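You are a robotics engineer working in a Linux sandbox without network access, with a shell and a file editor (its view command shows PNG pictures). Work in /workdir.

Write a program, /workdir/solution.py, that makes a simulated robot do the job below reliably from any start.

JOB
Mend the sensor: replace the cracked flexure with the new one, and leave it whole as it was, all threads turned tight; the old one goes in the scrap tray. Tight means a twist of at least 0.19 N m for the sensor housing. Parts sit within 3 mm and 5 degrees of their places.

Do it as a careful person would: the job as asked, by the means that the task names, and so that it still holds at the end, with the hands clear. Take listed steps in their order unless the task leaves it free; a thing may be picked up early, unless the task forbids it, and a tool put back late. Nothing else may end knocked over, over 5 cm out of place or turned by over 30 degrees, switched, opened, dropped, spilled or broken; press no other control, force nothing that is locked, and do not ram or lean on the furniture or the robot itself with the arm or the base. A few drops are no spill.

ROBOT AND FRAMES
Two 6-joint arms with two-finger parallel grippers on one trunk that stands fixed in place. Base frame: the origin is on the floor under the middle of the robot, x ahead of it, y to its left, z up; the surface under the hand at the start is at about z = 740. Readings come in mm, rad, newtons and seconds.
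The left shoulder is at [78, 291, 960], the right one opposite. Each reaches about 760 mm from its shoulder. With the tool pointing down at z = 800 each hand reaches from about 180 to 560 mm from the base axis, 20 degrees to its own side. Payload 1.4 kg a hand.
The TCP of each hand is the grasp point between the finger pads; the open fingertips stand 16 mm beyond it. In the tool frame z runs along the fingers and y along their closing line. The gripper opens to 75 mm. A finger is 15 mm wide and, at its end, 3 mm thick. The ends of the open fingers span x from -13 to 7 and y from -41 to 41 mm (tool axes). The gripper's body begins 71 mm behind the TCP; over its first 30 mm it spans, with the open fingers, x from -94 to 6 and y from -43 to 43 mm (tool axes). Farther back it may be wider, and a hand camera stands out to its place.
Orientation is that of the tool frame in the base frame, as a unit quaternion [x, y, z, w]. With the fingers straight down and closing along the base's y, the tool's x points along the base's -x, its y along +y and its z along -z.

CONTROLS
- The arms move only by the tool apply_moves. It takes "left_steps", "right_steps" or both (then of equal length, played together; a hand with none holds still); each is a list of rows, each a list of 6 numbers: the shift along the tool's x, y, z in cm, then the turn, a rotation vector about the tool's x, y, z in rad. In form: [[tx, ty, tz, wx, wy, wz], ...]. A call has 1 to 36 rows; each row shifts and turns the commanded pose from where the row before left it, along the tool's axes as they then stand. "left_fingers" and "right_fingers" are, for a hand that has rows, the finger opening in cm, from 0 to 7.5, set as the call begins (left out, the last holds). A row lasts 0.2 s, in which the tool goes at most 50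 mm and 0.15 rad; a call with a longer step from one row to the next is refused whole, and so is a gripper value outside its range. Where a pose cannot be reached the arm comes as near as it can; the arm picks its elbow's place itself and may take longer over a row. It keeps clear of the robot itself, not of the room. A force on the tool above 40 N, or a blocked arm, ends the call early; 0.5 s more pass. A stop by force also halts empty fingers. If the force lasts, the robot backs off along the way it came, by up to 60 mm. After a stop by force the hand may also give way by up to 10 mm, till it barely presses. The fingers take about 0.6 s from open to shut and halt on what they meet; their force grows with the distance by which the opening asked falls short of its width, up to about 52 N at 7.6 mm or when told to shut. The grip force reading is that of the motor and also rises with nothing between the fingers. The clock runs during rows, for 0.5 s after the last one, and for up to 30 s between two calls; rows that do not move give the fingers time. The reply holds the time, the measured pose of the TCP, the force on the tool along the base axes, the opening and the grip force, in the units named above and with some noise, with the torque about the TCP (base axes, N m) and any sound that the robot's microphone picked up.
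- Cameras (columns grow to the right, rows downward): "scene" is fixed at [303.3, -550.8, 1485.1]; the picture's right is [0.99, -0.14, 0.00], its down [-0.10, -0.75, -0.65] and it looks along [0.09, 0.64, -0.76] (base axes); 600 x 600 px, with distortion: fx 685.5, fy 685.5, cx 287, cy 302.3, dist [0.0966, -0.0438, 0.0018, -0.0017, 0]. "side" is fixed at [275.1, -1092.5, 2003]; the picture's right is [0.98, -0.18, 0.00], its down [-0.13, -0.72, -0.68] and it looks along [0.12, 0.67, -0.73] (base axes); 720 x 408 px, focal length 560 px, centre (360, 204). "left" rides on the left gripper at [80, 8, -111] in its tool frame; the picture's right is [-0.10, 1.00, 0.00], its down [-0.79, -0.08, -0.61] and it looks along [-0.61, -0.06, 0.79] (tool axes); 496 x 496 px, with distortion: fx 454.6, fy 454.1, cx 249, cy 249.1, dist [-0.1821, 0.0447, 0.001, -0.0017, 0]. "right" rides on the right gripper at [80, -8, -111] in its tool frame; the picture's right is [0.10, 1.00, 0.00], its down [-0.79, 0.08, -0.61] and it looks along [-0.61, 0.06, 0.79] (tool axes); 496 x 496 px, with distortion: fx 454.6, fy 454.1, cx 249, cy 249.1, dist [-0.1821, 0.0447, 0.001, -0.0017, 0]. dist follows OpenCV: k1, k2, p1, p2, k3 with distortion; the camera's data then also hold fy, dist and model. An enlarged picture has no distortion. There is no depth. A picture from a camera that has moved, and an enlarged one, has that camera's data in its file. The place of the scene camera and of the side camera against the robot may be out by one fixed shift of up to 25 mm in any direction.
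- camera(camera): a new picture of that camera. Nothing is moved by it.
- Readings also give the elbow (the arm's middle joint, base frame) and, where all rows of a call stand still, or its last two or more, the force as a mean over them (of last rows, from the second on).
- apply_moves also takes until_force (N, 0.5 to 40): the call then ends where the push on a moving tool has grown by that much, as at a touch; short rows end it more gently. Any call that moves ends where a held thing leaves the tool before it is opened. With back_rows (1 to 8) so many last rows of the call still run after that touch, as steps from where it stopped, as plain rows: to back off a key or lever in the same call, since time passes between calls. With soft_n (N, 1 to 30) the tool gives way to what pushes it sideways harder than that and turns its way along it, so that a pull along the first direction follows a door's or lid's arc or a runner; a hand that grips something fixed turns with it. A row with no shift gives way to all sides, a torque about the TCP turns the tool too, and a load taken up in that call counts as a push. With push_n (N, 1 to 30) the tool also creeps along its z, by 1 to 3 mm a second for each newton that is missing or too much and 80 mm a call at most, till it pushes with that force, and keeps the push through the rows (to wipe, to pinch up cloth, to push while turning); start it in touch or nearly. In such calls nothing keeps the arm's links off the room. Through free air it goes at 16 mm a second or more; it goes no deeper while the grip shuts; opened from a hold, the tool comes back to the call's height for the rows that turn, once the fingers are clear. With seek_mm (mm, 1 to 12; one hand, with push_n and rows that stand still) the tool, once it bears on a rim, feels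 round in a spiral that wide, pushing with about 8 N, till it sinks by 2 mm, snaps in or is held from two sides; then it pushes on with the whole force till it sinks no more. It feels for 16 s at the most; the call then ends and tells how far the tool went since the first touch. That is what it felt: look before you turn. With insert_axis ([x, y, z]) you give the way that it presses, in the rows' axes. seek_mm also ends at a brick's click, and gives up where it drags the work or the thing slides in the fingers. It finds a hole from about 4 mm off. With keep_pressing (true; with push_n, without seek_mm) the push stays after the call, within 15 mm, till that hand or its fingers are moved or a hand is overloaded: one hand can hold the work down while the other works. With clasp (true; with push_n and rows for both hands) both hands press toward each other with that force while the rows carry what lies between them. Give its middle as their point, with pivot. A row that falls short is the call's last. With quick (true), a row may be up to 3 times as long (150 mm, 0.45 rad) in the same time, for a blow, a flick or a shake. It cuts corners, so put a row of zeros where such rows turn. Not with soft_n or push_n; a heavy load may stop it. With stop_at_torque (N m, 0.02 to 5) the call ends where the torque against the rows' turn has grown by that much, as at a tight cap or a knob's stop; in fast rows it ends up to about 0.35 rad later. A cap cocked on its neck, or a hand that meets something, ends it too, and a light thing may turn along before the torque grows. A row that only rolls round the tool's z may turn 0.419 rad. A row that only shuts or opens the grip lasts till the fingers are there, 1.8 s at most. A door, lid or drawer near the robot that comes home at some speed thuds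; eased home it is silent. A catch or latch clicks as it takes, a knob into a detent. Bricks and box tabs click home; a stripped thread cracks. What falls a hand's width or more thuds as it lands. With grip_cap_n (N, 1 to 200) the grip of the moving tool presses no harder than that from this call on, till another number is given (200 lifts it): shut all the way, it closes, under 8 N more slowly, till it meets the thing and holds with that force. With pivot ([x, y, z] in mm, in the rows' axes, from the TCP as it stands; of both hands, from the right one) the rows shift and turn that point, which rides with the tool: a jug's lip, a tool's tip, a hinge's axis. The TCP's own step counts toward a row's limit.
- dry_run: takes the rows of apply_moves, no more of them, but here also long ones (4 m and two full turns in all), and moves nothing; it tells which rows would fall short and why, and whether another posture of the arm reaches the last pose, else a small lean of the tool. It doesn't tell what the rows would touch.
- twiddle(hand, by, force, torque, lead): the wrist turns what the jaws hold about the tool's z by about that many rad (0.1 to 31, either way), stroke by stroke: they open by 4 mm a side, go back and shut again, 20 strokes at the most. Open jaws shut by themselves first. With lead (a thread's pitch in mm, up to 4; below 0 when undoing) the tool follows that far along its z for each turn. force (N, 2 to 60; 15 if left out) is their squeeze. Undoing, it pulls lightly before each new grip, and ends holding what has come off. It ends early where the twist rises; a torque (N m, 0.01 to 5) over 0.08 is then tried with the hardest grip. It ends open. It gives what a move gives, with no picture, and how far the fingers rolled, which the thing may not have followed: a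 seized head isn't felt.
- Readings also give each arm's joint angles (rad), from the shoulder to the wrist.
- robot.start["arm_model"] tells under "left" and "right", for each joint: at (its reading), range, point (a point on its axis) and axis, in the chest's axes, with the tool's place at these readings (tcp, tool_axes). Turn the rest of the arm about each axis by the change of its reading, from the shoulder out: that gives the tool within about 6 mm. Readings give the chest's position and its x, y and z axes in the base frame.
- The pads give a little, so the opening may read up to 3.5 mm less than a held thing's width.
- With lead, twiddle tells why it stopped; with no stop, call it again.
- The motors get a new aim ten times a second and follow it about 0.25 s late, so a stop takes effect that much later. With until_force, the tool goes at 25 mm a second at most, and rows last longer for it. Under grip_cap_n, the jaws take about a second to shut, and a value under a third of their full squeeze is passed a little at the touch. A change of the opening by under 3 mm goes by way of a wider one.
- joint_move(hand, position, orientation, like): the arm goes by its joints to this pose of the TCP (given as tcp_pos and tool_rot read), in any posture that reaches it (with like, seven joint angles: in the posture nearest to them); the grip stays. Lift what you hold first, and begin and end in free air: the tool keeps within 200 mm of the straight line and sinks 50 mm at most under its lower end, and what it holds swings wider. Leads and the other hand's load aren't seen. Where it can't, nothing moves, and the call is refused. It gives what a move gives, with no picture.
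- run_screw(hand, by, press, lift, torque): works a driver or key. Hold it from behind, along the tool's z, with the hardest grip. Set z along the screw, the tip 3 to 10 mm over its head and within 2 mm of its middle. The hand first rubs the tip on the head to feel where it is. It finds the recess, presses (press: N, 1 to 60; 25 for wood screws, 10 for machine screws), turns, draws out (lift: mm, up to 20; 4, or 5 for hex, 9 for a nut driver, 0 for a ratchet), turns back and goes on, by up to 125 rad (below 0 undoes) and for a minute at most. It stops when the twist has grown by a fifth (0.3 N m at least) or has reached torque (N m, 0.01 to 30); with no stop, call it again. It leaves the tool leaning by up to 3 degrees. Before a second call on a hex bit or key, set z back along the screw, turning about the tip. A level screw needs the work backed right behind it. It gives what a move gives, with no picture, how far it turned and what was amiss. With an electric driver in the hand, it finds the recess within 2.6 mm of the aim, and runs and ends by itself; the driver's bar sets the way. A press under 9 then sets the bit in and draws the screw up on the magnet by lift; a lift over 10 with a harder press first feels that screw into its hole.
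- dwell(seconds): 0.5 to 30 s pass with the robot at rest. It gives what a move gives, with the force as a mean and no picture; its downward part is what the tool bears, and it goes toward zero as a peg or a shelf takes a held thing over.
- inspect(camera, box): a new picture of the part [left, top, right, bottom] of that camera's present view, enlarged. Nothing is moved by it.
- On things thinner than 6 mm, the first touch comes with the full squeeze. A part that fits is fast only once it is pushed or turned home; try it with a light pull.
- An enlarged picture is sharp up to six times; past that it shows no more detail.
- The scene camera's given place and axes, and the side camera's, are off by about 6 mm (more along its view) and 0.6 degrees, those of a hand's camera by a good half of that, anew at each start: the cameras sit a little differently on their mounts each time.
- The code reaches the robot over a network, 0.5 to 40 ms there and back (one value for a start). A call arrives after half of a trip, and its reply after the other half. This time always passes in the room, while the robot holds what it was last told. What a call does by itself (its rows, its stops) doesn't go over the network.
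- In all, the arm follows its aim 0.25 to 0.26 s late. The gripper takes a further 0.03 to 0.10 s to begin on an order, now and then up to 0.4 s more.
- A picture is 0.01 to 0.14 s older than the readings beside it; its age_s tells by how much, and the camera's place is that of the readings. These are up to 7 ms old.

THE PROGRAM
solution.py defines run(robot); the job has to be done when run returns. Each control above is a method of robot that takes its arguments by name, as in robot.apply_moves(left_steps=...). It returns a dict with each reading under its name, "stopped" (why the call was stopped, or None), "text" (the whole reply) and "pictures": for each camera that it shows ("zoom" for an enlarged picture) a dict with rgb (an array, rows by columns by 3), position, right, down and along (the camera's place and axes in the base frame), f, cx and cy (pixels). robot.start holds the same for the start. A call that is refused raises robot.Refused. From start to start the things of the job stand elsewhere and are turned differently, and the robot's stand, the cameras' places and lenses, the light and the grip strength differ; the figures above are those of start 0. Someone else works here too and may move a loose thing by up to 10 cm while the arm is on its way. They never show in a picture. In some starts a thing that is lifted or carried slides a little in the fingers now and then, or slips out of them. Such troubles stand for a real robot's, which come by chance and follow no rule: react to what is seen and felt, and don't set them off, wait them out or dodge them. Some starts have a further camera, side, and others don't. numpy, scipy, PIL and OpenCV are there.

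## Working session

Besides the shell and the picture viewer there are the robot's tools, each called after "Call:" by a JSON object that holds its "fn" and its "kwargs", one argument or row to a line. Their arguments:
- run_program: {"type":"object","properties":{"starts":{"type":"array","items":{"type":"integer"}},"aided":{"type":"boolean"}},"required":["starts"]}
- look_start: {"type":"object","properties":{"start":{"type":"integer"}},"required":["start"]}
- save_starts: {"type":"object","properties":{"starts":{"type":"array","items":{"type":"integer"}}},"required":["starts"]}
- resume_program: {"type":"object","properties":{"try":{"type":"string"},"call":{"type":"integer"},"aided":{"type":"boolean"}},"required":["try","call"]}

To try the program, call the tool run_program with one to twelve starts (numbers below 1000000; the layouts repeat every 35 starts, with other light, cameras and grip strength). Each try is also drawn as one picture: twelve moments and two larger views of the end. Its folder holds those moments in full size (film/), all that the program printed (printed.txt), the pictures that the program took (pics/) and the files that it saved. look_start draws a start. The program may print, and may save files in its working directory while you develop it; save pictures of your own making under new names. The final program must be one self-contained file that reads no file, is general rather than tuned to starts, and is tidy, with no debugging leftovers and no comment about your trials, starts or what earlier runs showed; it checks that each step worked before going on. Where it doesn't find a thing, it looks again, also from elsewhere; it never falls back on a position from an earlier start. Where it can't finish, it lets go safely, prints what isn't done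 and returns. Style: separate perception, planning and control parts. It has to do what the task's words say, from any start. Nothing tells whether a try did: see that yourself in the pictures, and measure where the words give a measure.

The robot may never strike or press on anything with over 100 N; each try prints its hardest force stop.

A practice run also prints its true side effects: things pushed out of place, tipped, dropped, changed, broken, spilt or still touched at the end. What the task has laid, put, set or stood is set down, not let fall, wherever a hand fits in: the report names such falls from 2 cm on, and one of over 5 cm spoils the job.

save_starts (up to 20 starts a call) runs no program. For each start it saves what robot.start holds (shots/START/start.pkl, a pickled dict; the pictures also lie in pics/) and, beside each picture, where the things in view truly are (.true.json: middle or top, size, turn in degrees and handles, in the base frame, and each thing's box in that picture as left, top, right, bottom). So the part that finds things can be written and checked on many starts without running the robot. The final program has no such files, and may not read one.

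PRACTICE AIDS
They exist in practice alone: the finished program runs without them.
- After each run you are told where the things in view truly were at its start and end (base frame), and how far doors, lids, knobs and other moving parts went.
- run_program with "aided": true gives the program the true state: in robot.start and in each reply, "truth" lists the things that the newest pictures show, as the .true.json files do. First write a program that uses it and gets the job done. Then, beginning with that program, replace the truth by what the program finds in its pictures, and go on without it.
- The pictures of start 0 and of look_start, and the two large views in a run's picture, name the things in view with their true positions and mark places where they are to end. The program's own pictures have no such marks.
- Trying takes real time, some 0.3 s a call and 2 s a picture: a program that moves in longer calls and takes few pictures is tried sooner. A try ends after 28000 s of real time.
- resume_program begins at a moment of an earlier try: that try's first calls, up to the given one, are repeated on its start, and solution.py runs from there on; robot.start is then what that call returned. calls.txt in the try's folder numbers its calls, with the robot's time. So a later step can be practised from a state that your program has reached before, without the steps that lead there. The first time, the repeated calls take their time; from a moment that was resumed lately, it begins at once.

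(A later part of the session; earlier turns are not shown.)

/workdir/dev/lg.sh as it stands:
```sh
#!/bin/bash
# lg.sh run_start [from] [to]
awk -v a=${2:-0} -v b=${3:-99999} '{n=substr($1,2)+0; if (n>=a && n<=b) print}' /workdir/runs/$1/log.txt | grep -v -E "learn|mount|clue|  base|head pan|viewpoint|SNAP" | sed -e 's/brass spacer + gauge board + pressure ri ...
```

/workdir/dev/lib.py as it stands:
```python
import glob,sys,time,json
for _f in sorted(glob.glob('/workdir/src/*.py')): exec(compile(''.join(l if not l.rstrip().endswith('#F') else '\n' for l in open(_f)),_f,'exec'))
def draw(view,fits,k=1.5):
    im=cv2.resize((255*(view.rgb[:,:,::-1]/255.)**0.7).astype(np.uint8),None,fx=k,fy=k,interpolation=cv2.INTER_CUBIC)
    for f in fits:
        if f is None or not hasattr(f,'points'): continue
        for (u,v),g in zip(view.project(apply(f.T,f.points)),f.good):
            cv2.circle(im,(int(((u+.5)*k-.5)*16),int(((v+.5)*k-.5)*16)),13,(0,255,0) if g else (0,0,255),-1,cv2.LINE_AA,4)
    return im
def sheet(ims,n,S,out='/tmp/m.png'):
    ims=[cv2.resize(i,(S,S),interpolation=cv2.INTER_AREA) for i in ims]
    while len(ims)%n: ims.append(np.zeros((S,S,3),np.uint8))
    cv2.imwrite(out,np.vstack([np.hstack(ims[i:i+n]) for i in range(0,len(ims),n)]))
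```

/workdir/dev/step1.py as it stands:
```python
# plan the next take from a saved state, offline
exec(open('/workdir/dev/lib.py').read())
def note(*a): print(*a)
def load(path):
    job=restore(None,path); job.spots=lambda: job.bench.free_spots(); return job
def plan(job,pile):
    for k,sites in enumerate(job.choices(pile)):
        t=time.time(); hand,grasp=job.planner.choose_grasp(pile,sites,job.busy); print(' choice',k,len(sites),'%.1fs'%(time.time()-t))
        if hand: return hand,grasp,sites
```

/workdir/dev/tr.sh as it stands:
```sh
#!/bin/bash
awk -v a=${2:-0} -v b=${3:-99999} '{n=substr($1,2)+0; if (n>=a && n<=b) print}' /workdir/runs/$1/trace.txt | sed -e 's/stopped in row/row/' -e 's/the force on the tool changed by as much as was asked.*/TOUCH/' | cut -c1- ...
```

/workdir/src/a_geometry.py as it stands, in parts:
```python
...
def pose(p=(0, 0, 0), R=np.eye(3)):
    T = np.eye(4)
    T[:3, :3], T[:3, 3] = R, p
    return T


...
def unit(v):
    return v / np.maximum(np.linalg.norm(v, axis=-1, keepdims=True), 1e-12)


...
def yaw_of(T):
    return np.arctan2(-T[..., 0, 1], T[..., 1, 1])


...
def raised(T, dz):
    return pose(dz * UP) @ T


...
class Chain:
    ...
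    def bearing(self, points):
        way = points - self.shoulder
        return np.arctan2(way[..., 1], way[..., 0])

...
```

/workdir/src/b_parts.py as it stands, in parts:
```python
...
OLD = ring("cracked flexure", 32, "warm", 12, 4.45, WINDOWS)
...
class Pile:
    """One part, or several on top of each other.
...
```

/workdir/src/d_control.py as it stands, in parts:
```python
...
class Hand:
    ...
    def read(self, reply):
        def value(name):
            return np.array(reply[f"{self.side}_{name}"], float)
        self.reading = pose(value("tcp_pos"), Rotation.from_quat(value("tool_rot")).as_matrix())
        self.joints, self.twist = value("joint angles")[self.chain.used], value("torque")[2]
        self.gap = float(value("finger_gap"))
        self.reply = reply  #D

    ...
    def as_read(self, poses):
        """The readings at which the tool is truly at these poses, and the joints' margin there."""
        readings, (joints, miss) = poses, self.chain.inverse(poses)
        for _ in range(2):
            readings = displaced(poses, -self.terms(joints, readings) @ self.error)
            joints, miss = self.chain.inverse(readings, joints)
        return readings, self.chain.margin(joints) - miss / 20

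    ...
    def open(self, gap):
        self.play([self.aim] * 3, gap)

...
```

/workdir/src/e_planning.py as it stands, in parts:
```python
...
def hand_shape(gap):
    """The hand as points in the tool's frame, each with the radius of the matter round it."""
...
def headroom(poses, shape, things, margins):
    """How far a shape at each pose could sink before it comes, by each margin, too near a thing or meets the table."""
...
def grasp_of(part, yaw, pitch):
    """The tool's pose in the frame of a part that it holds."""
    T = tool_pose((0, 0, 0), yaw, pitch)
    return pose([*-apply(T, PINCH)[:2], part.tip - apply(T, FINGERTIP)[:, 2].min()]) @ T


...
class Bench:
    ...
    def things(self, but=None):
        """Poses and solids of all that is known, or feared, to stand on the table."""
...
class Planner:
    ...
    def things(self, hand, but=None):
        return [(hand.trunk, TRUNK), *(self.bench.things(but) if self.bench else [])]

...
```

Call:
{"fn": "run_program", "kwargs": {
  "starts": [24,22,27,28,29,2,16,36,32,33,34,59],
  "aided": true
}}

```text
start 24: the program ran to its end; ended at 894 s after 595 calls; force stops 0; side effects: sensor cracked on the floor; sensor cracked was dropped, not set down; picture: runs/028_start24/film.png
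truly, at the start (base frame, mm): new flexure middle [426.0, -96.0, 746.0], turned -109.0 degrees; stylus middle [541.0, -202.0, 821.0], turned -135.0 degrees; sensor housing middle [541.0, -202.0, 793.0], turned -135.0 degrees; scrap tray top [669.0, -66.0, 744.0], turned -163.0 degrees; green spares board middle [396.0, -290.0, 758.0], turned -135.0 degrees; pattern projector middle [201.0, -308.0, 771.0], turned -135.0 degrees; diffuser ring middle [254.0, -371.0, 751.0], turned -135.0 degrees; ring light middle [317.0, -433.0, 752.0], turned -135.0 degrees; grey projector board middle [262.0, -431.0, 748.0], turned -135.0 degrees; spacer middle [209.0, -442.0, 761.0], turned -135.0 degrees; knurled nut middle [170.0, -403.0, 754.0], turned -135.0 degrees; camera middle [377.0, -493.0, 766.0], turned -135.0 degrees; lens cap middle [264.0, -493.0, 752.0], turned -135.0 degrees; long lens middle [322.0, -548.0, 774.0], turned -135.0 degrees
truly, at the end (base frame, mm): new flexure middle [426.0, -96.0, 746.0], turned -109.0 degrees; brass spacer middle [550.0, -335.0, 745.0], turned -129.0 degrees; gauge board middle [551.0, -335.0, 756.0], turned -129.0 degrees; pressure ring middle [551.0, -335.0, 767.0], turned -129.0 degrees; stylus middle [427.0, -322.0, 791.0], turned -135.0 degrees; sensor housing middle [517.0, -71.0, 769.0], turned -132.0 degrees; scrap tray top [669.0, -66.0, 744.0], turned -163.0 degrees; pattern projector middle [201.0, -308.0, 771.0], turned -135.0 degrees; diffuser ring middle [254.0, -371.0, 751.0], turned -135.0 degrees; green spares board middle [396.0, -290.0, 758.0], turned -135.0 degrees; ring light middle [317.0, -433.0, 752.0], turned -135.0 degrees; spacer middle [209.0, -442.0, 761.0], turned -135.0 degrees; grey projector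 board middle [262.0, -431.0, 748.0], turned -135.0 degrees; knurled nut middle [170.0, -403.0, 754.0], turned -135.0 degrees; camera middle [377.0, -493.0, 766.0], turned -135.0 degrees; lens cap middle [264.0, -493.0, 752.0], turned -135.0 degrees
Trying again: the cracked flexure is not seen where it was put.
Trying again: the cracked flexure has slipped.
Trying again: there is no room for the cracked flexure.
Trying again: there is no room for the cracked flexure.
Trying again: there is no room for the cracked flexure.
Trying again: the cracked flexure is not seen where it was put.
Trying again: not found: cracked flexure.
Given up: not found: cracked flexure. Not done: the new flexure is not fitted; the brass spacer is not fitted; the gauge board is not fitted; the pressure ring is not fitted; the housing is not fitted; the stylus is not fitted; the housing is not tight; the cracked flexure is not in the scrap tray.

start 22: the program ran to its end; ended at 2046 s after 1284 calls; force stops 0; side effects: none; picture: runs/028_start22/film.png
truly, at the start (base frame, mm): new flexure middle [535.0, -91.0, 746.0], turned -99.0 degrees; stylus middle [375.0, -10.0, 821.0], turned -90.0 degrees; sensor housing middle [375.0, -10.0, 793.0], turned -90.0 degrees; scrap tray top [506.0, 54.0, 744.0], turned -72.0 degrees; green spares board middle [335.0, -175.0, 758.0], turned -90.0 degrees; pattern projector middle [210.0, -325.0, 771.0], turned -90.0 degrees; diffuser ring middle [292.0, -332.0, 751.0], turned -90.0 degrees; ring light middle [380.0, -332.0, 752.0], turned -90.0 degrees; camera middle [465.0, -332.0, 766.0], turned -90.0 degrees; grey projector board middle [340.0, -370.0, 748.0], turned -90.0 degrees; marker ball middle [200.0, -390.0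, 761.0], turned -90.0 degrees; spacer middle [310.0, -415.0, 761.0], turned -90.0 degrees; scrap tray middle [506.0, 54.0, 752.0], turned -72.0 degrees; knurled nut middle [255.0, -415.0, 754.0], turned -90.0 degrees; lens cap middle [385.0, -412.0, 752.0], turned -90.0 degrees; long lens middle [465.0, -410.0, 774.0], turned -90.0 degrees
truly, at the end (base frame, mm): new flexure middle [375.0, -10.0, 778.0], turned -90.0 degrees; brass spacer middle [273.0, 216.0, 745.0], turned -16.0 degrees; gauge board middle [256.0, 12.0, 765.0], turned 31.0 degrees; pressure ring middle [329.0, 283.0, 745.0], turned -41.0 degrees; stylus middle [379.0, -175.0, 791.0], turned -90.0 degrees; sensor housing middle [313.0, 114.0, 769.0], turned 28.0 degrees; cracked flexure middle [505.0, 53.0, 750.0], turned -92.0 degrees; scrap tray top [507.0, 54.0, 744.0], turned -72.0 degrees; ring light middle [380.0, -332.0, 752.0], turned -90.0 degrees; diffuser ring middle [292.0, -332.0, 751.0], turned -90.0 degrees; pattern projector middle [210.0, -325.0, 771.0], turned -90.0 degrees; spacer middle [310.0, -415.0, 761.0], turned -90.0 degrees; camera middle [465.0, -332.0, 766.0], turned -90.0 degrees; long lens middle [465.0, -410.0, 774.0], turned -90.0 degrees; grey projector board middle [340.0, -370.0, 748.0], turned -90.0 degrees; lens cap middle [385.0, -412.0, 752.0], turned -90.0 degrees
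Trying again: the brass spacer + gauge board + pressure ring is not seen in the fingers.
Given up: too many steps. Not done: the brass spacer is not fitted; the gauge board is not fitted; the pressure ring is not fitted; the housing is not fitted; the stylus is not fitted; the housing is not tight.

start 27: the program ran to its end; ended at 594 s after 359 calls; force stops 0; side effects: none; picture: runs/028_start27/film.png
truly, at the start (base frame, mm): new flexure middle [384.0, -185.0, 752.0], turned -10.0 degrees; stylus middle [375.0, -10.0, 821.0], turned -90.0 degrees; sensor housing middle [375.0, -10.0, 793.0], turned -90.0 degrees; scrap tray top [432.0, 189.0, 744.0], turned -118.0 degrees; green spares board middle [308.0, -168.0, 758.0], turned -111.0 degrees; pattern projector middle [210.0, -325.0, 771.0], turned -90.0 degrees; diffuser ring middle [292.0, -332.0, 751.0], turned -90.0 degrees; ring light middle [380.0, -332.0, 752.0], turned -90.0 degrees; scrap tray middle [432.0, 189.0, 752.0], turned -118.0 degrees; grey projector board middle [340.0, -370.0, 748.0], turned -90.0 degrees; camera middle [465.0, -332.0, 766.0], turned -90.0 degrees; marker ball middle [200.0, -390.0, 761.0], turned -90.0 degrees; spacer middle [310.0, -415.0, 761.0], turned -90.0 degrees; knurled nut middle [255.0, -415.0, 754.0], turned -90.0 degrees; lens cap middle [385.0, -412.0, 752.0], turned -90.0 degrees; long lens middle [465.0, -410.0, 774.0], turned -90.0 degrees
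truly, at the end (base frame, mm): new flexure middle [375.0, -10.0, 778.0], turned -90.0 degrees; stylus middle [376.0, -10.0, 822.0], turned -91.0 degrees; sensor housing middle [375.0, -10.0, 793.0], turned -12.0 degrees; cracked flexure middle [432.0, 190.0, 750.0], turned -79.0 degrees; scrap tray top [432.0, 189.0, 744.0], turned -118.0 degrees; ring light middle [380.0, -332.0, 752.0], turned -90.0 degrees; diffuser ring middle [292.0, -332.0, 751.0], turned -90.0 degrees; pattern projector middle [210.0, -325.0, 771.0], turned -90.0 degrees; spacer middle [310.0, -415.0, 761.0], turned -90.0 degrees; camera middle [465.0, -332.0, 766.0], turned -90.0 degrees; grey projector board middle [340.0, -370.0, 748.0], turned -90.0 degrees; long lens middle [465.0, -410.0, 774.0], turned -90.0 degrees; lens cap middle [385.0, -412.0, 752.0], turned -90.0 degrees; knurled nut middle [255.0, -415.0, 754.0], turned -90.0 degrees; marker ball middle [200.0, -390.0, 761.0], turned -90.0 degrees; green spares board middle [308.0, -168.0, 758.0], turned -111.0 degrees
Trying again: the stylus is not seen where it was put.
Trying again: the housing lies otherwise than was thought.
The sensor is mended and the cracked flexure lies in the scrap tray.

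start 28: the program ran to its end; ended at 495 s after 294 calls; force stops 0; side effects: none; picture: runs/028_start28/film.png
truly, at the start (base frame, mm): new flexure middle [583.0, 122.0, 746.0], turned 78.0 degrees; stylus middle [475.0, 90.0, 821.0], turned -90.0 degrees; sensor housing middle [475.0, 90.0, 793.0], turned -90.0 degrees; scrap tray top [523.0, 234.0, 744.0], turned -97.0 degrees; spacer middle [410.0, -315.0, 761.0], turned -90.0 degrees; knurled nut middle [355.0, -315.0, 754.0], turned -90.0 degrees; diffuser ring middle [392.0, -232.0, 751.0], turned -90.0 degrees; grey projector board middle [440.0, -270.0, 748.0], turned -90.0 degrees; marker ball middle [300.0, -290.0, 761.0], turned -90.0 degrees; lens cap middle [485.0, -312.0, 752.0], turned -90.0 degrees; pattern projector middle [310.0, -225.0, 771.0], turned -90.0 degrees; ring light middle [480.0, -232.0, 752.0], turned -90.0 degrees; long lens middle [565.0, -310.0, 774.0], turned -90.0 degrees; camera middle [565.0, -232.0, 766.0], turned -90.0 degrees; camera head base middle [425.0, -520.0, 772.0], turned -90.0 degrees; green spares board middle [435.0, -75.0, 758.0], turned -90.0 degrees
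truly, at the end (base frame, mm): new flexure middle [475.0, 90.0, 778.0], turned 90.0 degrees; stylus middle [476.0, 90.0, 821.0], turned -99.0 degrees; sensor housing middle [475.0, 90.0, 793.0], turned -54.0 degrees; cracked flexure middle [525.0, 233.0, 750.0], turned -57.0 degrees; scrap tray top [523.0, 234.0, 744.0], turned -97.0 degrees; marker ball middle [300.0, -290.0, 761.0], turned -90.0 degrees; pattern projector middle [310.0, -225.0, 771.0], turned -90.0 degrees; knurled nut middle [355.0, -315.0, 754.0], turned -90.0 degrees; spacer middle [410.0, -315.0, 761.0], turned -90.0 degrees; diffuser ring middle [392.0, -232.0, 751.0], turned -90.0 degrees; grey projector board middle [440.0, -270.0, 748.0], turned -90.0 degrees; lens cap middle [485.0, -312.0, 752.0], turned -90.0 degrees; ring light middle [480.0, -232.0, 752.0], turned -90.0 degrees; long lens middle [565.0, -310.0, 774.0], turned -90.0 degrees; scrap tray middle [523.0, 234.0, 752.0], turned -97.0 degrees
The sensor is mended and the cracked flexure lies in the scrap tray.

start 29: the program ran to its end; ended at 584 s after 349 calls; force stops 0; side effects: none; picture: runs/028_start29/film.png
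truly, at the start (base frame, mm): new flexure middle [515.0, -156.0, 752.0], turned -129.0 degrees; stylus middle [475.0, -10.0, 821.0], turned -90.0 degrees; sensor housing middle [475.0, -10.0, 793.0], turned -90.0 degrees; scrap tray top [517.0, 157.0, 744.0], turned -90.0 degrees; pattern projector middle [310.0, -325.0, 771.0], turned -90.0 degrees; green spares board middle [457.0, -184.0, 758.0], turned -98.0 degrees; scrap tray middle [517.0, 157.0, 752.0], turned -90.0 degrees; diffuser ring middle [392.0, -332.0, 751.0], turned -90.0 degrees; marker ball middle [300.0, -390.0, 761.0], turned -90.0 degrees; ring light middle [480.0, -332.0, 752.0], turned -90.0 degrees; knurled nut middle [355.0, -415.0, 754.0], turned -90.0 degrees; grey projector board middle [440.0, -370.0, 748.0], turned -90.0 degrees; spacer middle [410.0, -415.0, 761.0], turned -90.0 degrees
truly, at the end (base frame, mm): new flexure middle [475.0, -10.0, 778.0], turned -90.0 degrees; stylus middle [475.0, -11.0, 821.0], turned -78.0 degrees; sensor housing middle [475.0, -10.0, 793.0], turned -2.0 degrees; cracked flexure middle [518.0, 161.0, 750.0], turned -59.0 degrees; scrap tray top [513.0, 163.0, 744.0], turned -91.0 degrees; pattern projector middle [310.0, -325.0, 771.0], turned -90.0 degrees; marker ball middle [300.0, -390.0, 761.0], turned -90.0 degrees; diffuser ring middle [392.0, -332.0, 751.0], turned -90.0 degrees; knurled nut middle [355.0, -415.0, 754.0], turned -90.0 degrees; spacer middle [410.0, -415.0, 761.0], turned -90.0 degrees; grey projector board middle [440.0, -370.0, 748.0], turned -90.0 degrees; ring light middle [480.0, -332.0, 752.0], turned -90.0 degrees; green spares board middle [457.0, -184.0, 758.0], turned -98.0 degrees; lens cap middle [485.0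, -412.0, 752.0], turned -90.0 degrees; scrap tray middle [513.0, 163.0, 752.0], turned -91.0 degrees; camera middle [565.0, -332.0, 766.0], turned -90.0 degrees
The sensor is mended and the cracked flexure lies in the scrap tray.

start 2: the program ran to its end; ended at 569 s after 342 calls; force stops 0; side effects: none; picture: runs/028_start2/film.png
truly, at the start (base frame, mm): new flexure middle [340.0, -44.0, 746.0], turned -123.0 degrees; stylus middle [475.0, -10.0, 821.0], turned -90.0 degrees; sensor housing middle [475.0, -10.0, 793.0], turned -90.0 degrees; scrap tray top [538.0, 127.0, 744.0], turned -119.0 degrees; green spares board middle [435.0, -175.0, 758.0], turned -90.0 degrees; pattern projector middle [310.0, -325.0, 771.0], turned -90.0 degrees; scrap tray middle [538.0, 127.0, 752.0], turned -119.0 degrees; diffuser ring middle [392.0, -332.0, 751.0], turned -90.0 degrees; marker ball middle [300.0, -390.0, 761.0], turned -90.0 degrees; ring light middle [480.0, -332.0, 752.0], turned -90.0 degrees; knurled nut middle [355.0, -415.0, 754.0], turned -90.0 degrees; grey projector board middle [440.0, -370.0, 748.0], turned -90.0 degrees
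truly, at the end (base frame, mm): new flexure middle [475.0, -10.0, 778.0], turned -90.0 degrees; gauge board middle [475.0, -10.0, 800.0], turned -91.0 degrees; pressure ring middle [475.0, -10.0, 811.0], turned -91.0 degrees; stylus middle [476.0, -10.0, 821.0], turned -80.0 degrees; sensor housing middle [475.0, -10.0, 793.0], turned 19.0 degrees; cracked flexure middle [543.0, 123.0, 750.0], turned -109.0 degrees; scrap tray top [538.0, 127.0, 744.0], turned -119.0 degrees; pattern projector middle [310.0, -325.0, 771.0], turned -90.0 degrees; marker ball middle [300.0, -390.0, 761.0], turned -90.0 degrees; diffuser ring middle [392.0, -332.0, 751.0], turned -90.0 degrees; knurled nut middle [355.0, -415.0, 754.0], turned -90.0 degrees; spacer middle [410.0, -415.0, 761.0], turned -90.0 degrees; grey projector board middle [440.0, -370.0, 748.0], turned -90.0 degrees; ring light middle [480.0, -332.0, 752.0], turned -90.0 degrees; green spares board middle [435.0, -175.0, 758.0], turned -90.0 degrees; lens cap middle [485.0, -412.0, 752.0], turned -90.0 degrees
The sensor is mended and the cracked flexure lies in the scrap tray.

start 16: the program ran to its end; ended at 588 s after 335 calls; force stops 0; side effects: none; picture: runs/028_start16/film.png
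truly, at the start (base frame, mm): new flexure middle [254.0, -233.0, 752.0], turned -147.0 degrees; stylus middle [425.0, -10.0, 821.0], turned -90.0 degrees; sensor housing middle [425.0, -10.0, 793.0], turned -90.0 degrees; scrap tray top [484.0, 169.0, 744.0], turned -92.0 degrees; green spares board middle [303.0, -181.0, 758.0], turned -83.0 degrees; pattern projector middle [260.0, -325.0, 771.0], turned -90.0 degrees; scrap tray middle [484.0, 169.0, 752.0], turned -92.0 degrees; diffuser ring middle [342.0, -332.0, 751.0], turned -90.0 degrees; marker ball middle [250.0, -390.0, 761.0], turned -90.0 degrees; ring light middle [430.0, -332.0, 752.0], turned -90.0 degrees; grey projector board middle [390.0, -370.0, 748.0], turned -90.0 degrees; knurled nut middle [305.0, -415.0, 754.0], turned -90.0 degrees; spacer middle [360.0, -415.0, 761.0], turned -90.0 degrees; camera middle [515.0, -332.0, 766.0], turned -90.0 degrees
truly, at the end (base frame, mm): new flexure middle [425.0, -10.0, 778.0], turned -90.0 degrees; stylus middle [425.0, -10.0, 821.0], turned -91.0 degrees; sensor housing middle [425.0, -10.0, 793.0], turned 3.0 degrees; cracked flexure middle [486.0, 169.0, 750.0], turned -62.0 degrees; scrap tray top [484.0, 169.0, 744.0], turned -92.0 degrees; pattern projector middle [260.0, -325.0, 771.0], turned -90.0 degrees; diffuser ring middle [342.0, -332.0, 751.0], turned -90.0 degrees; marker ball middle [250.0, -390.0, 761.0], turned -90.0 degrees; spacer middle [360.0, -415.0, 761.0], turned -90.0 degrees; knurled nut middle [305.0, -415.0, 754.0], turned -90.0 degrees; ring light middle [430.0, -332.0, 752.0], turned -90.0 degrees; grey projector board middle [390.0, -370.0, 748.0], turned -90.0 degrees; lens cap middle [435.0, -412.0, 752.0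], turned -90.0 degrees; green spares board middle [303.0, -181.0, 758.0], turned -83.0 degrees; camera middle [515.0, -332.0, 766.0], turned -90.0 degrees; long lens middle [515.0, -410.0, 774.0], turned -90.0 degrees
Trying again: the right hand was stopped: stopped in row 5 (right hand): the held thing left the tool; the commanded pose is now the measured one.
The sensor is mended and the cracked flexure lies in the scrap tray.

start 36: the program ran to its end; ended at 558 s after 312 calls; force stops 0; side effects: none; picture: runs/028_start36/film.png
truly, at the start (base frame, mm): new flexure middle [222.0, -186.0, 752.0], turned -80.0 degrees; stylus middle [375.0, -10.0, 821.0], turned -90.0 degrees; sensor housing middle [375.0, -10.0, 793.0], turned -90.0 degrees; scrap tray top [429.0, 149.0, 744.0], turned -119.0 degrees; green spares board middle [289.0, -198.0, 758.0], turned -89.0 degrees; pattern projector middle [210.0, -325.0, 771.0], turned -90.0 degrees; diffuser ring middle [292.0, -332.0, 751.0], turned -90.0 degrees; scrap tray middle [429.0, 149.0, 752.0], turned -119.0 degrees; ring light middle [380.0, -332.0, 752.0], turned -90.0 degrees; camera middle [465.0, -332.0, 766.0], turned -90.0 degrees; grey projector board middle [340.0, -370.0, 748.0], turned -90.0 degrees; marker ball middle [200.0, -390.0, 761.0], turned -90.0 degrees; spacer middle [310.0, -415.0, 761.0], turned -90.0 degrees; knurled nut middle [255.0, -415.0, 754.0], turned -90.0 degrees; lens cap middle [385.0, -412.0, 752.0], turned -90.0 degrees; long lens middle [465.0, -410.0, 774.0], turned -90.0 degrees
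truly, at the end (base frame, mm): new flexure middle [375.0, -10.0, 778.0], turned 90.0 degrees; gauge board middle [375.0, -10.0, 800.0], turned -89.0 degrees; stylus middle [376.0, -10.0, 821.0], turned -90.0 degrees; sensor housing middle [375.0, -10.0, 793.0], turned -50.0 degrees; cracked flexure middle [431.0, 147.0, 750.0], turned -79.0 degrees; scrap tray top [429.0, 149.0, 744.0], turned -119.0 degrees; ring light middle [380.0, -332.0, 752.0], turned -90.0 degrees; diffuser ring middle [292.0, -332.0, 751.0], turned -90.0 degrees; spacer middle [310.0, -415.0, 761.0], turned -90.0 degrees; camera middle [465.0, -332.0, 766.0], turned -90.0 degrees; long lens middle [465.0, -410.0, 774.0], turned -90.0 degrees; pattern projector middle [210.0, -325.0, 771.0], turned -90.0 degrees; grey projector board middle [340.0, -370.0, 748.0], turned -90.0 degrees; lens cap middle [385.0, -412.0, 752.0], turned -90.0 degrees; knurled nut middle [255.0, -415.0, 754.0], turned -90.0 degrees; marker ball middle [200.0, -390.0, 761.0], turned -90.0 degrees
The sensor is mended and the cracked flexure lies in the scrap tray.

start 32: the program ran to its end; ended at 515 s after 301 calls; force stops 0; side effects: none; picture: runs/028_start32/film.png
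truly, at the start (base frame, mm): new flexure middle [302.0, -14.0, 746.0], turned 178.0 degrees; stylus middle [425.0, 40.0, 821.0], turned -90.0 degrees; sensor housing middle [425.0, 40.0, 793.0], turned -90.0 degrees; scrap tray top [440.0, 219.0, 744.0], turned -108.0 degrees; scrap tray middle [440.0, 219.0, 752.0], turned -108.0 degrees; green spares board middle [385.0, -125.0, 758.0], turned -90.0 degrees; pattern projector middle [260.0, -275.0, 771.0], turned -90.0 degrees; diffuser ring middle [342.0, -282.0, 751.0], turned -90.0 degrees; marker ball middle [250.0, -340.0, 761.0], turned -90.0 degrees; ring light middle [430.0, -282.0, 752.0], turned -90.0 degrees; grey projector board middle [390.0, -320.0, 748.0], turned -90.0 degrees; knurled nut middle [305.0, -365.0, 754.0], turned -90.0 degrees; spacer middle [360.0, -365.0, 761.0], turned -90.0 degrees; camera middle [515.0, -282.0, 766.0], turned -90.0 degrees; lens cap middle [435.0, -362.0, 752.0], turned -90.0 degrees; long lens middle [515.0, -360.0, 774.0], turned -90.0 degrees
truly, at the end (base frame, mm): new flexure middle [425.0, 41.0, 778.0], turned -90.0 degrees; stylus middle [426.0, 40.0, 821.0], turned -90.0 degrees; sensor housing middle [425.0, 40.0, 793.0], turned -66.0 degrees; cracked flexure middle [444.0, 219.0, 750.0], turned -69.0 degrees; scrap tray top [440.0, 219.0, 744.0], turned -108.0 degrees; pattern projector middle [260.0, -275.0, 771.0], turned -90.0 degrees; spacer middle [360.0, -365.0, 761.0], turned -90.0 degrees; marker ball middle [250.0, -340.0, 761.0], turned -90.0 degrees; diffuser ring middle [342.0, -282.0, 751.0], turned -90.0 degrees; knurled nut middle [305.0, -365.0, 754.0], turned -90.0 degrees; grey projector board middle [390.0, -320.0, 748.0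], turned -90.0 degrees; ring light middle [430.0, -282.0, 752.0], turned -90.0 degrees; lens cap middle [435.0, -362.0, 752.0], turned -90.0 degrees; long lens middle [515.0, -360.0, 774.0], turned -90.0 degrees; scrap tray middle [440.0, 219.0, 752.0], turned -108.0 degrees; camera middle [515.0, -282.0, 766.0], turned -90.0 degrees
The sensor is mended and the cracked flexure lies in the scrap tray.

start 33: the program ran to its end; ended at 572 s after 320 calls; force stops 1, the hardest at 40 N; side effects: none; picture: runs/028_start33/film.png
truly, at the start (base frame, mm): new flexure middle [226.0, -25.0, 746.0], turned 19.0 degrees; stylus middle [375.0, 40.0, 821.0], turned -90.0 degrees; sensor housing middle [375.0, 40.0, 793.0], turned -90.0 degrees; scrap tray top [324.0, 220.0, 744.0], turned -73.0 degrees; ring light middle [380.0, -282.0, 752.0], turned -90.0 degrees; camera middle [465.0, -282.0, 766.0], turned -90.0 degrees; long lens middle [465.0, -360.0, 774.0], turned -90.0 degrees; lens cap middle [385.0, -362.0, 752.0], turned -90.0 degrees; grey projector board middle [340.0, -320.0, 748.0], turned -90.0 degrees; spacer middle [310.0, -365.0, 761.0], turned -90.0 degrees; diffuser ring middle [292.0, -282.0, 751.0], turned -90.0 degrees; knurled nut middle [255.0, -365.0, 754.0], turned -90.0 degrees; pattern projector middle [210.0, -275.0, 771.0], turned -90.0 degrees; green spares board middle [335.0, -125.0, 758.0], turned -90.0 degrees; marker ball middle [200.0, -340.0, 761.0], turned -90.0 degrees; scrap tray middle [324.0, 220.0, 752.0], turned -73.0 degrees
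truly, at the end (base frame, mm): new flexure middle [375.0, 40.0, 778.0], turned 90.0 degrees; stylus middle [375.0, 39.0, 821.0], turned -120.0 degrees; sensor housing middle [375.0, 40.0, 793.0], turned 107.0 degrees; cracked flexure middle [324.0, 223.0, 750.0], turned 118.0 degrees; scrap tray top [324.0, 220.0, 744.0], turned -73.0 degrees; spacer middle [310.0, -365.0, 761.0], turned -90.0 degrees; diffuser ring middle [292.0, -282.0, 751.0], turned -90.0 degrees; ring light middle [380.0, -282.0, 752.0], turned -90.0 degrees; long lens middle [465.0, -360.0, 774.0], turned -90.0 degrees; lens cap middle [385.0, -362.0, 752.0], turned -90.0 degrees; pattern projector middle [210.0, -275.0, 771.0], turned -90.0 degrees; grey projector board middle [340.0, -320.0, 748.0], turned -90.0 degrees; knurled nut middle [255.0, -365.0, 754.0], turned -90.0 degrees; marker ball middle [200.0, -340.0, 761.0], turned -90.0 degrees; camera middle [465.0, -282.0, 766.0], turned -90.0 degrees; scrap tray middle [324.0, 220.0, 752.0], turned -73.0 degrees
Trying again: the left hand was stopped: stopped in row 23 (left hand): the force on the tool passed its limit at 40 N (the readings are from after the stop); the commanded pose is now the measured one.
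Trying again: the new flexure is not where it was.
The sensor is mended and the cracked flexure lies in the scrap tray.

start 34: the program ran to its end; ended at 693 s after 417 calls; force stops 0; side effects: none; picture: runs/028_start34/film.png
truly, at the start (base frame, mm): new flexure middle [453.0, -187.0, 752.0], turned 39.0 degrees; stylus middle [425.0, -10.0, 821.0], turned -90.0 degrees; sensor housing middle [425.0, -10.0, 793.0], turned -90.0 degrees; scrap tray top [445.0, 186.0, 744.0], turned -74.0 degrees; scrap tray middle [445.0, 186.0, 752.0], turned -74.0 degrees; green spares board middle [374.0, -201.0, 758.0], turned -93.0 degrees; pattern projector middle [260.0, -325.0, 771.0], turned -90.0 degrees; diffuser ring middle [342.0, -332.0, 751.0], turned -90.0 degrees; marker ball middle [250.0, -390.0, 761.0], turned -90.0 degrees; ring light middle [430.0, -332.0, 752.0], turned -90.0 degrees; grey projector board middle [390.0, -370.0, 748.0], turned -90.0 degrees; camera middle [515.0, -332.0, 766.0], turned -90.0 degrees; force sensor leaflet middle [699.0, 89.0, 873.0], turned -97.0 degrees
truly, at the end (base frame, mm): stylus middle [425.0, -9.0, 821.0], turned -71.0 degrees; sensor housing middle [425.0, -10.0, 793.0], turned 37.0 degrees; cracked flexure middle [446.0, 188.0, 750.0], turned -63.0 degrees; scrap tray top [445.0, 186.0, 744.0], turned -74.0 degrees; pattern projector middle [260.0, -325.0, 771.0], turned -90.0 degrees; diffuser ring middle [342.0, -332.0, 751.0], turned -90.0 degrees; marker ball middle [250.0, -390.0, 761.0], turned -90.0 degrees; ring light middle [430.0, -332.0, 752.0], turned -90.0 degrees; grey projector board middle [390.0, -370.0, 748.0], turned -90.0 degrees; green spares board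 middle [374.0, -201.0, 758.0], turned -93.0 degrees; camera middle [515.0, -332.0, 766.0], turned -90.0 degrees; long lens middle [515.0, -410.0, 774.0], turned -90.0 degrees; scrap tray middle [445.0, 186.0, 752.0], turned -74.0 degrees
Trying again: the stylus is not seen where it was put.
The sensor is mended and the cracked flexure lies in the scrap tray.

start 59: the program ran to its end; ended at 1623 s after 1257 calls; force stops 0; side effects: none; picture: runs/028_start59/film.png
truly, at the start (base frame, mm): new flexure middle [426.0, -96.0, 746.0], turned -109.0 degrees; stylus middle [541.0, -202.0, 821.0], turned -135.0 degrees; sensor housing middle [541.0, -202.0, 793.0], turned -135.0 degrees; scrap tray top [669.0, -66.0, 744.0], turned -163.0 degrees; spacer middle [209.0, -442.0, 761.0], turned -135.0 degrees; long lens middle [322.0, -548.0, 774.0], turned -135.0 degrees; lens cap middle [264.0, -493.0, 752.0], turned -135.0 degrees; knurled nut middle [170.0, -403.0, 754.0], turned -135.0 degrees; grey projector board middle [262.0, -431.0, 748.0], turned -135.0 degrees; ring light middle [317.0, -433.0, 752.0], turned -135.0 degrees; camera head base middle [74.0, -598.0, 772.0], turned -135.0 degrees; diffuser ring middle [254.0, -371.0, 751.0], turned -135.0 degrees; camera middle [377.0, -493.0, 766.0], turned -135.0 degrees; face plate middle [177.0, -700.0, 760.0], turned -135.0 degrees; face plate rest middle [177.0, -700.0, 748.0], turned -135.0 degrees; pattern projector middle [201.0, -308.0, 771.0], turned -135.0 degrees
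truly, at the end (base frame, mm): new flexure middle [426.0, -96.0, 746.0], turned -109.0 degrees; brass spacer middle [598.0, -311.0, 745.0], turned -115.0 degrees; gauge board middle [598.0, -311.0, 756.0], turned -115.0 degrees; pressure ring middle [598.0, -311.0, 767.0], turned -115.0 degrees; stylus middle [427.0, -321.0, 791.0], turned -135.0 degrees; sensor housing middle [527.0, -67.0, 769.0], turned -80.0 degrees; cracked flexure middle [566.0, 41.0, 746.0], turned -59.0 degrees; scrap tray top [669.0, -66.0, 744.0], turned -163.0 degrees; pattern projector middle [201.0, -308.0, 771.0], turned -135.0 degrees; diffuser ring middle [254.0, -371.0, 751.0], turned -135.0 degrees; green spares board middle [396.0, -290.0, 758.0], turned -135.0 degrees; ring light middle [317.0, -433.0, 752.0], turned -135.0 degrees; grey projector board middle [262.0, -431.0, 748.0], turned -135.0 degrees; camera middle [377.0, -493.0, 766.0], turned -135.0 degrees; lens cap middle [264.0, -493.0, 752.0], turned -135.0 degrees; long lens middle [322.0, -548.0, 774.0], turned -135.0 degrees
Trying again: the right hand was stopped: stopped in row 6 (right hand): the held thing left the tool; the commanded pose is now the measured one.
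Trying again: the right hand was stopped: stopped in row 5 (right hand): the held thing left the tool; the commanded pose is now the measured one.
Trying again: no hand can take the cracked flexure.
Trying again: the cracked flexure lies otherwise than was thought.
Trying again: the cracked flexure lies otherwise than was thought.
Trying again: the cracked flexure lies otherwise than was thought.
Trying again: the cracked flexure lies otherwise than was thought.
Trying again: the right hand was stopped: stopped in row 4 (right hand): the held thing left the tool; the commanded pose is now the measured one.
The cracked flexure is set down where it is: the cracked flexure has slipped.
Trying again: the cracked flexure lies otherwise than was thought.
Given up: the cracked flexure lies otherwise than was thought. Not done: the new flexure is not fitted; the brass spacer is not fitted; the gauge board is not fitted; the pressure ring is not fitted; the housing is not fitted; the stylus is not fitted; the housing is not tight; the cracked flexure is not in the scrap tray.
```

```bash
cd /workdir; n=$(grep -m1 "TROUBLE" runs/028_start24/log.txt | sed 's/\[\([0-9]*\).*/\1/'); echo $n; W=200 dev/lg.sh 028_start24 $((n-18)) $((n+50)) | grep -v "STEP"; W=170 dev/tr.sh 028_start24 $((n-12)) $((n+1)); ls runs/028_start24/dbg | awk -F_ -v n=$n '$1>=n-14 && $1<=n+25' | tr '\n' ' '
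```

```text
165
[152] at grasp [ 0.38 -0.33 0.56 -0.14 -0.15 -0.04]
[155] hold OLD 0.92 209 [ 0.75 0.31 -0.12 -0.27 -0.53 -0.29]
[155] site OLD 100.00 None
[155] site OLD 4.18 ('table', ([536.44, 22.9 , 740. ]), (0.3490658503988659))
[158] hold OLD 0.95 215 [-0.01 -0.03 0. -0.25 -0.23 -0.23]
[162] lowered 3.10 [ 1.1 -0.08 3.1 0.03 0.08 0.25]
[165] observe OLD 0.34 86 [ 7.02 8.16 0.31 -1.13 2.11 -2.82] TRUTH [557.0, 29.0, 746.0] yaw -71.0 tilt 0 mine [544.8 31.1 749.4] yaw 17 lean 2.4
[165] !!! TROUBLE the OLD is not seen where it was put
[171] observe OLD 0.90 229 [-2.6 0.85 1.16 -0.75 -0.23 1.18] TRUTH [557.0, 29.0, 746.0] yaw -71.0 tilt 0 mine [534.5 22. 748.9] yaw 20 lean 0.8
[171] grasp OLD 100.00 None None
[171] grasp OLD 5.83 right 40.11
[174] observe OLD 0.89 227 [ 0.1 0.51 0.41 0.03 -0.3 0.48] TRUTH [557.0, 29.0, 746.0] yaw -71.0 tilt 0 mine [534.6 22.5 749.3] yaw 21 lean 1.0
[176] observe OLD 0.86 220 [ 1.03 -1.72 0.12 0. 0.09 -1.15] TRUTH [557.0, 29.0, 746.0] yaw -71.0 tilt 0 mine [535.6 20.8 749.4] yaw 20 lean 0.9
[178] observe OLD 0.91 231 [-1.75 0.09 0.22 0.3 0.16 0.71] TRUTH [557.0, 29.0, 746.0] yaw -71.0 tilt 0 mine [533.9 20.8 749.7] yaw 20 lean 1.0
[181] at grasp [ 1.24 1.17 2.45 0.24 -0.18 0.15]
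[184] hold OLD 0.86 194 [-0.38 0.25 -0.2 0.33 -0.28 0.28]
[184] site OLD 100.00 None
[184] site OLD 3.27 ('table', ([ 401.44, -187.1 , 740. ]), (0.3490658503988659))
[187] hold OLD 0.85 191 [-0.12 0.01 0.15 0.09 -0.06 0.11]
[189] lowered -1.69 [ 5.59 0.67 -1.69 0.43 -1.21 -0.09]
[192] observe OLD 0.85 216 [-0.56 0.67 0.57 -0.35 0.79 0.96] TRUTH [428.0, -175.0, 746.0] yaw -71.0 tilt 0 mine [ 406.9 -185.6 745. ] yaw 21 lean 0.4
[192] grasp OLD 100.00 None None
[192] grasp OLD 3.40 right 11.46
[195] observe OLD 0.96 242 [-0.33 -0.95 0.34 1.22 0.15 -1.13] TRUTH [428.0, -175.0, 746.0] yaw -71.0 tilt 0 mine [ 406.6 -186.7 745.4] yaw 20 lean 1.3
[197] observe OLD 0.94 238 [ 0.17 0.72 -0.24 -0.06 -0.08 0.45] TRUTH [428.0, -175.0, 746.0] yaw -71.0 tilt 0 mine [ 406.7 -186. 745.1] yaw 20 lean 1.3
[199] observe OLD 0.96 243 [-0.01 -0.31 0.36 -0.29 -0.05 -0.36] TRUTH [428.0, -175.0, 746.0] yaw -71.0 tilt 0 mine [ 406.7 -186.2 745.5] yaw 20 lean 1.0
[200] at grasp [-0.22 0.73 -0.9 0.12 0.23 0.07]
[203] hold OLD 0.96 214 [ 0.36 0.16 -0.3 0.06 -0.13 -0.07]
[203] site OLD 100.00 None
[203] site OLD 3.29 ('table', ([ 401.44, -187.1 , 740. ]), (0.3490658503988659))
[206] hold OLD 0.95 212 [-0.05 0.05 0.14 -0.1 0.02 0.04]
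[208] lowered -0.42 [-0.41 -0.48 -0.42 0.06 0.09 0.28]
[211] observe OLD 0.92 232 [-0.26 -0.18 0.09 1.24 0.02 0.02] TRUTH [422.0, -176.0, 746.0] yaw -71.0 tilt 0 mine [ 400.7 -187.9 745.7] yaw 20 lean 1.3
[211] grasp OLD 100.00 None None
[211] grasp OLD 3.51 right 11.46
[214] observe OLD 0.90 227 [-0.31 0.22 -0.1 -0.22 -0.6 0.18] TRUTH [422.0, -176.0, 746.0] yaw -71.0 tilt 0 mine [ 400.4 -187.6 745.6] yaw 20 lean 1.2
[153 252s] r n=5 p_cap_n=25 fingers=0 p=[ 516.8 -207.8  793.7] lag=[-2.5  1.3  0.5 -0.2 -0.1  0. ] yaw=-34 F=[0.4, -0.5, 2.9] T=[0.03, 0.03, 0.0] gap=49.6  
[154 255s] r n=14 l_force=15 p=[ 515.5 -208.2  850.2] lag=[-3.8  0.9 -3.9 -0.4  0.4 -0. ] yaw=-34 F=[0.3, 0.0, -3.7] T=[-0.04, -0.05, 0.03] gap=49.6  
[157 260s] r n=15  p=[519.1  14.5 789. ] lag=[-4.7 -0.9 -0.2 -0.4  0.6 -0.5] yaw=29 F=[-0.5, -1.1, 0.6] T=[-0.03, -0.01, -0.01] gap=49.6  
[159 261s] r n=4  p=[535.8  21.6 775.2] lag=[-0.8  0.7  0.9  0.  -0.2 -0.3] yaw=30 F=[-5.9, -3.5, -1.0] T=[0.02, -0.04, -0.07] gap=49.6  
[160 262s] r n=9 l_force=8 p=[532.1  20.3 766.6] lag=[-4.6 -0.6 16.6 -0.5  0.6 -0.3] yaw=30 F=[-1.2, -0.9, -0.4] T=[0.0, -0.04, -0.02] gap=49.6 row 4 (right hand): TOUCH
[161 264s] r n=7 l_force=10 p=[532.1  20.4 765.6] lag=[-4.6 -0.5 15.5 -0.5  0.6 -0.3] yaw=30 F=[-0.4, -0.4, 1.4] T=[0.04, 0.0, -0.02] gap=49.6 row 5 (right hand): TOUCH
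[162 265s] r n=7 l_force=13 p=[533.1  20.1 765.2] lag=[-3.6 -0.8 15.1 -0.4  0.7 -0.3] yaw=30 F=[7.3, 5.7, 2.9] T=[-0.01, 0.03, 0.04] gap=49.6 row 4 (right hand): TOUCH
[163 267s] r n=3 fingers=6.6 p=[532.4  19.8 763.6] lag=[-4.3 -1.2 -1.5 -0.4  0.7 -0.3] yaw=30 F=[-6.3, -3.5, 0.0] T=[0.02, -0.01, 0.02] gap=66.6  
[164 268s] r n=4  p=[512.    7.6 797.8] lag=[-5.  -1.6 -4.4 -0.6  0.6 -0.4] yaw=30 F=[0.4, -1.7, -2.4] T=[0.02, -0.05, 0.04] gap=66.6  
0152_056_base.jpg 0155_057_held.jpg 0155_058_base.jpg 0158_059_held.jpg 0158_060_nobase.jpg 0165_061_nobase.jpg 0165_062_observe.jpg 0168_063_nobase.jpg 0168_064_clue.jpg 0171_065_nobase.jpg 0171_066_clue.jpg 0171_067_observe.jpg 0174_068_nobase.jpg 0174_069_observe.jpg 0176_070_nobase.jpg 0176_071_observe.jpg 0178_072_nobase.jpg 0178_073_observe.jpg 0184_074_held.jpg 0184_075_nobase.jpg 0187_076_held.jpg 0187_077_base.jpg 
```

```bash
cd /workdir; ls runs/028_start24/states | sort -n | head -12 | tr '\n' ' '; ls runs/028_start59/states | sort -n | head -12 | tr '\n' ' '; cat > /tmp/t.py <<'E'
exec(open('/workdir/dev/step1.py').read())
os.chdir('/tmp')
for path in sys.argv[1:]:
    job=load(path); b=job.bench; h=job.hands[1]; print([(p.name,p.T[:3,3].round()) for p in b.piles],'tray',b.tray[:3,3].round(),np.degrees(yaw_of(b.tray)).round(),'base',b.base[:3,3].round(),h.chain.shoulder)
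    site=b.site('tray'); pile=Pile([OLD],None); shape=hand_shape(66)
    for shift in (0,15):
      way=unit((h.chain.shoulder-site.T[:3,3])*[1,1,0]); T=pose(way*shift)@site.T
      for pitch in (0.2,0.35,0.55,0.7,0.8):
        yaws=h.chain.bearing(T[:3,3])+np.array([-.4,-.2,0,.2,.4]); tools=np.array([pose(T[:3,3])@grasp_of(OLD,y,pitch) for y in yaws])
        m=h.as_read(tools)[1]; m2=h.as_read(raised(tools,46))[1]
        room=[headroom(tools,shape,[t],(3,))[0].round() for t in b.things()]
        print(shift,pitch,m.round(2),m2.round(2),'room',np.min(room,0),np.argmin(room,0))
E
python /tmp/t.py /workdir/runs/028_start24/states/155.pkl
```

```text
0.pkl 31.pkl 44.pkl 55.pkl 116.pkl 125.pkl 136.pkl 145.pkl 155.pkl 165.pkl 171.pkl 184.pkl 5.pkl 52.pkl 65.pkl 76.pkl 141.pkl 150.pkl 163.pkl 172.pkl 185.pkl 194.pkl 205.pkl 214.pkl [('new flexure', array([ 404., -108.,  739.])), ('stylus', array([ 408., -335.,  747.])), ('housing', array([507., -73., 742.])), ('brass spacer + gauge board + pressure ring', array([ 533., -345.,  741.]))] tray [648. -72. 743.] 18.0 base [ 521. -212.  740.] [  59.84 -300.01  919.  ]
0 0.2 [-33.   -32.97 -32.96 -32.96 -32.98] [-29.81 -29.78 -29.76 -29.77 -29.78] room [7. 7. 7. 7. 7.] [1 1 1 1 1]
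0 0.35 [-35.17 -34.81 -37.87 -34.8  -35.15] [-31.81 -35.26 -35.27 -35.25 -31.78] room [7. 7. 7. 7. 7.] [1 1 1 1 1]
0 0.55 [-23.99 -21.26 -20.25 -21.24 -23.93] [-27.58 -25.   -23.86 -24.96 -27.58] room [7. 7. 7. 7. 7.] [1 1 1 1 1]
0 0.7 [-5.14 -1.36 -1.08 -1.29 -4.48] [-10.71 -10.1   -8.47  -9.71 -10.54] room [-11. -11. -11.   7. -24.] [5 5 5 1 0]
0 0.8 [-1.29  0.19  0.26  0.2  -0.72] [-3.01  0.12  0.2   0.14 -1.95] room [-26. -26. -26.   3. -40.] [5 5 5 0 0]
15 0.2 [-32.62 -32.59 -32.58 -32.58 -32.6 ] [-32.65 -32.62 -32.6  -32.61 -32.63] room [7. 7. 7. 7. 7.] [1 1 1 1 1]
15 0.35 [-38.87 -38.58 -38.93 -38.56 -38.84] [-35.19 -34.99 -36.93 -34.97 -35.17] room [7. 7. 7. 7. 7.] [1 1 1 1 1]
15 0.55 [-17.69 -14.52 -13.55 -14.46 -17.62] [-22.02 -18.66 -17.7  -18.61 -21.98] room [ 7.  7.  7.  7. -3.] [1 1 1 1 0]
15 0.7 [-7.22 -0.03  0.09  0.   -6.17] [-8.99 -1.92 -0.32 -1.81 -8.47] room [-11. -11. -11.   7. -24.] [5 5 5 1 0]
15 0.8 [0.31 0.44 0.48 0.45 0.33] [0.25 0.4  0.45 0.41 0.28] room [-26. -26. -26.   3. -40.] [5 5 5 0 0]
```

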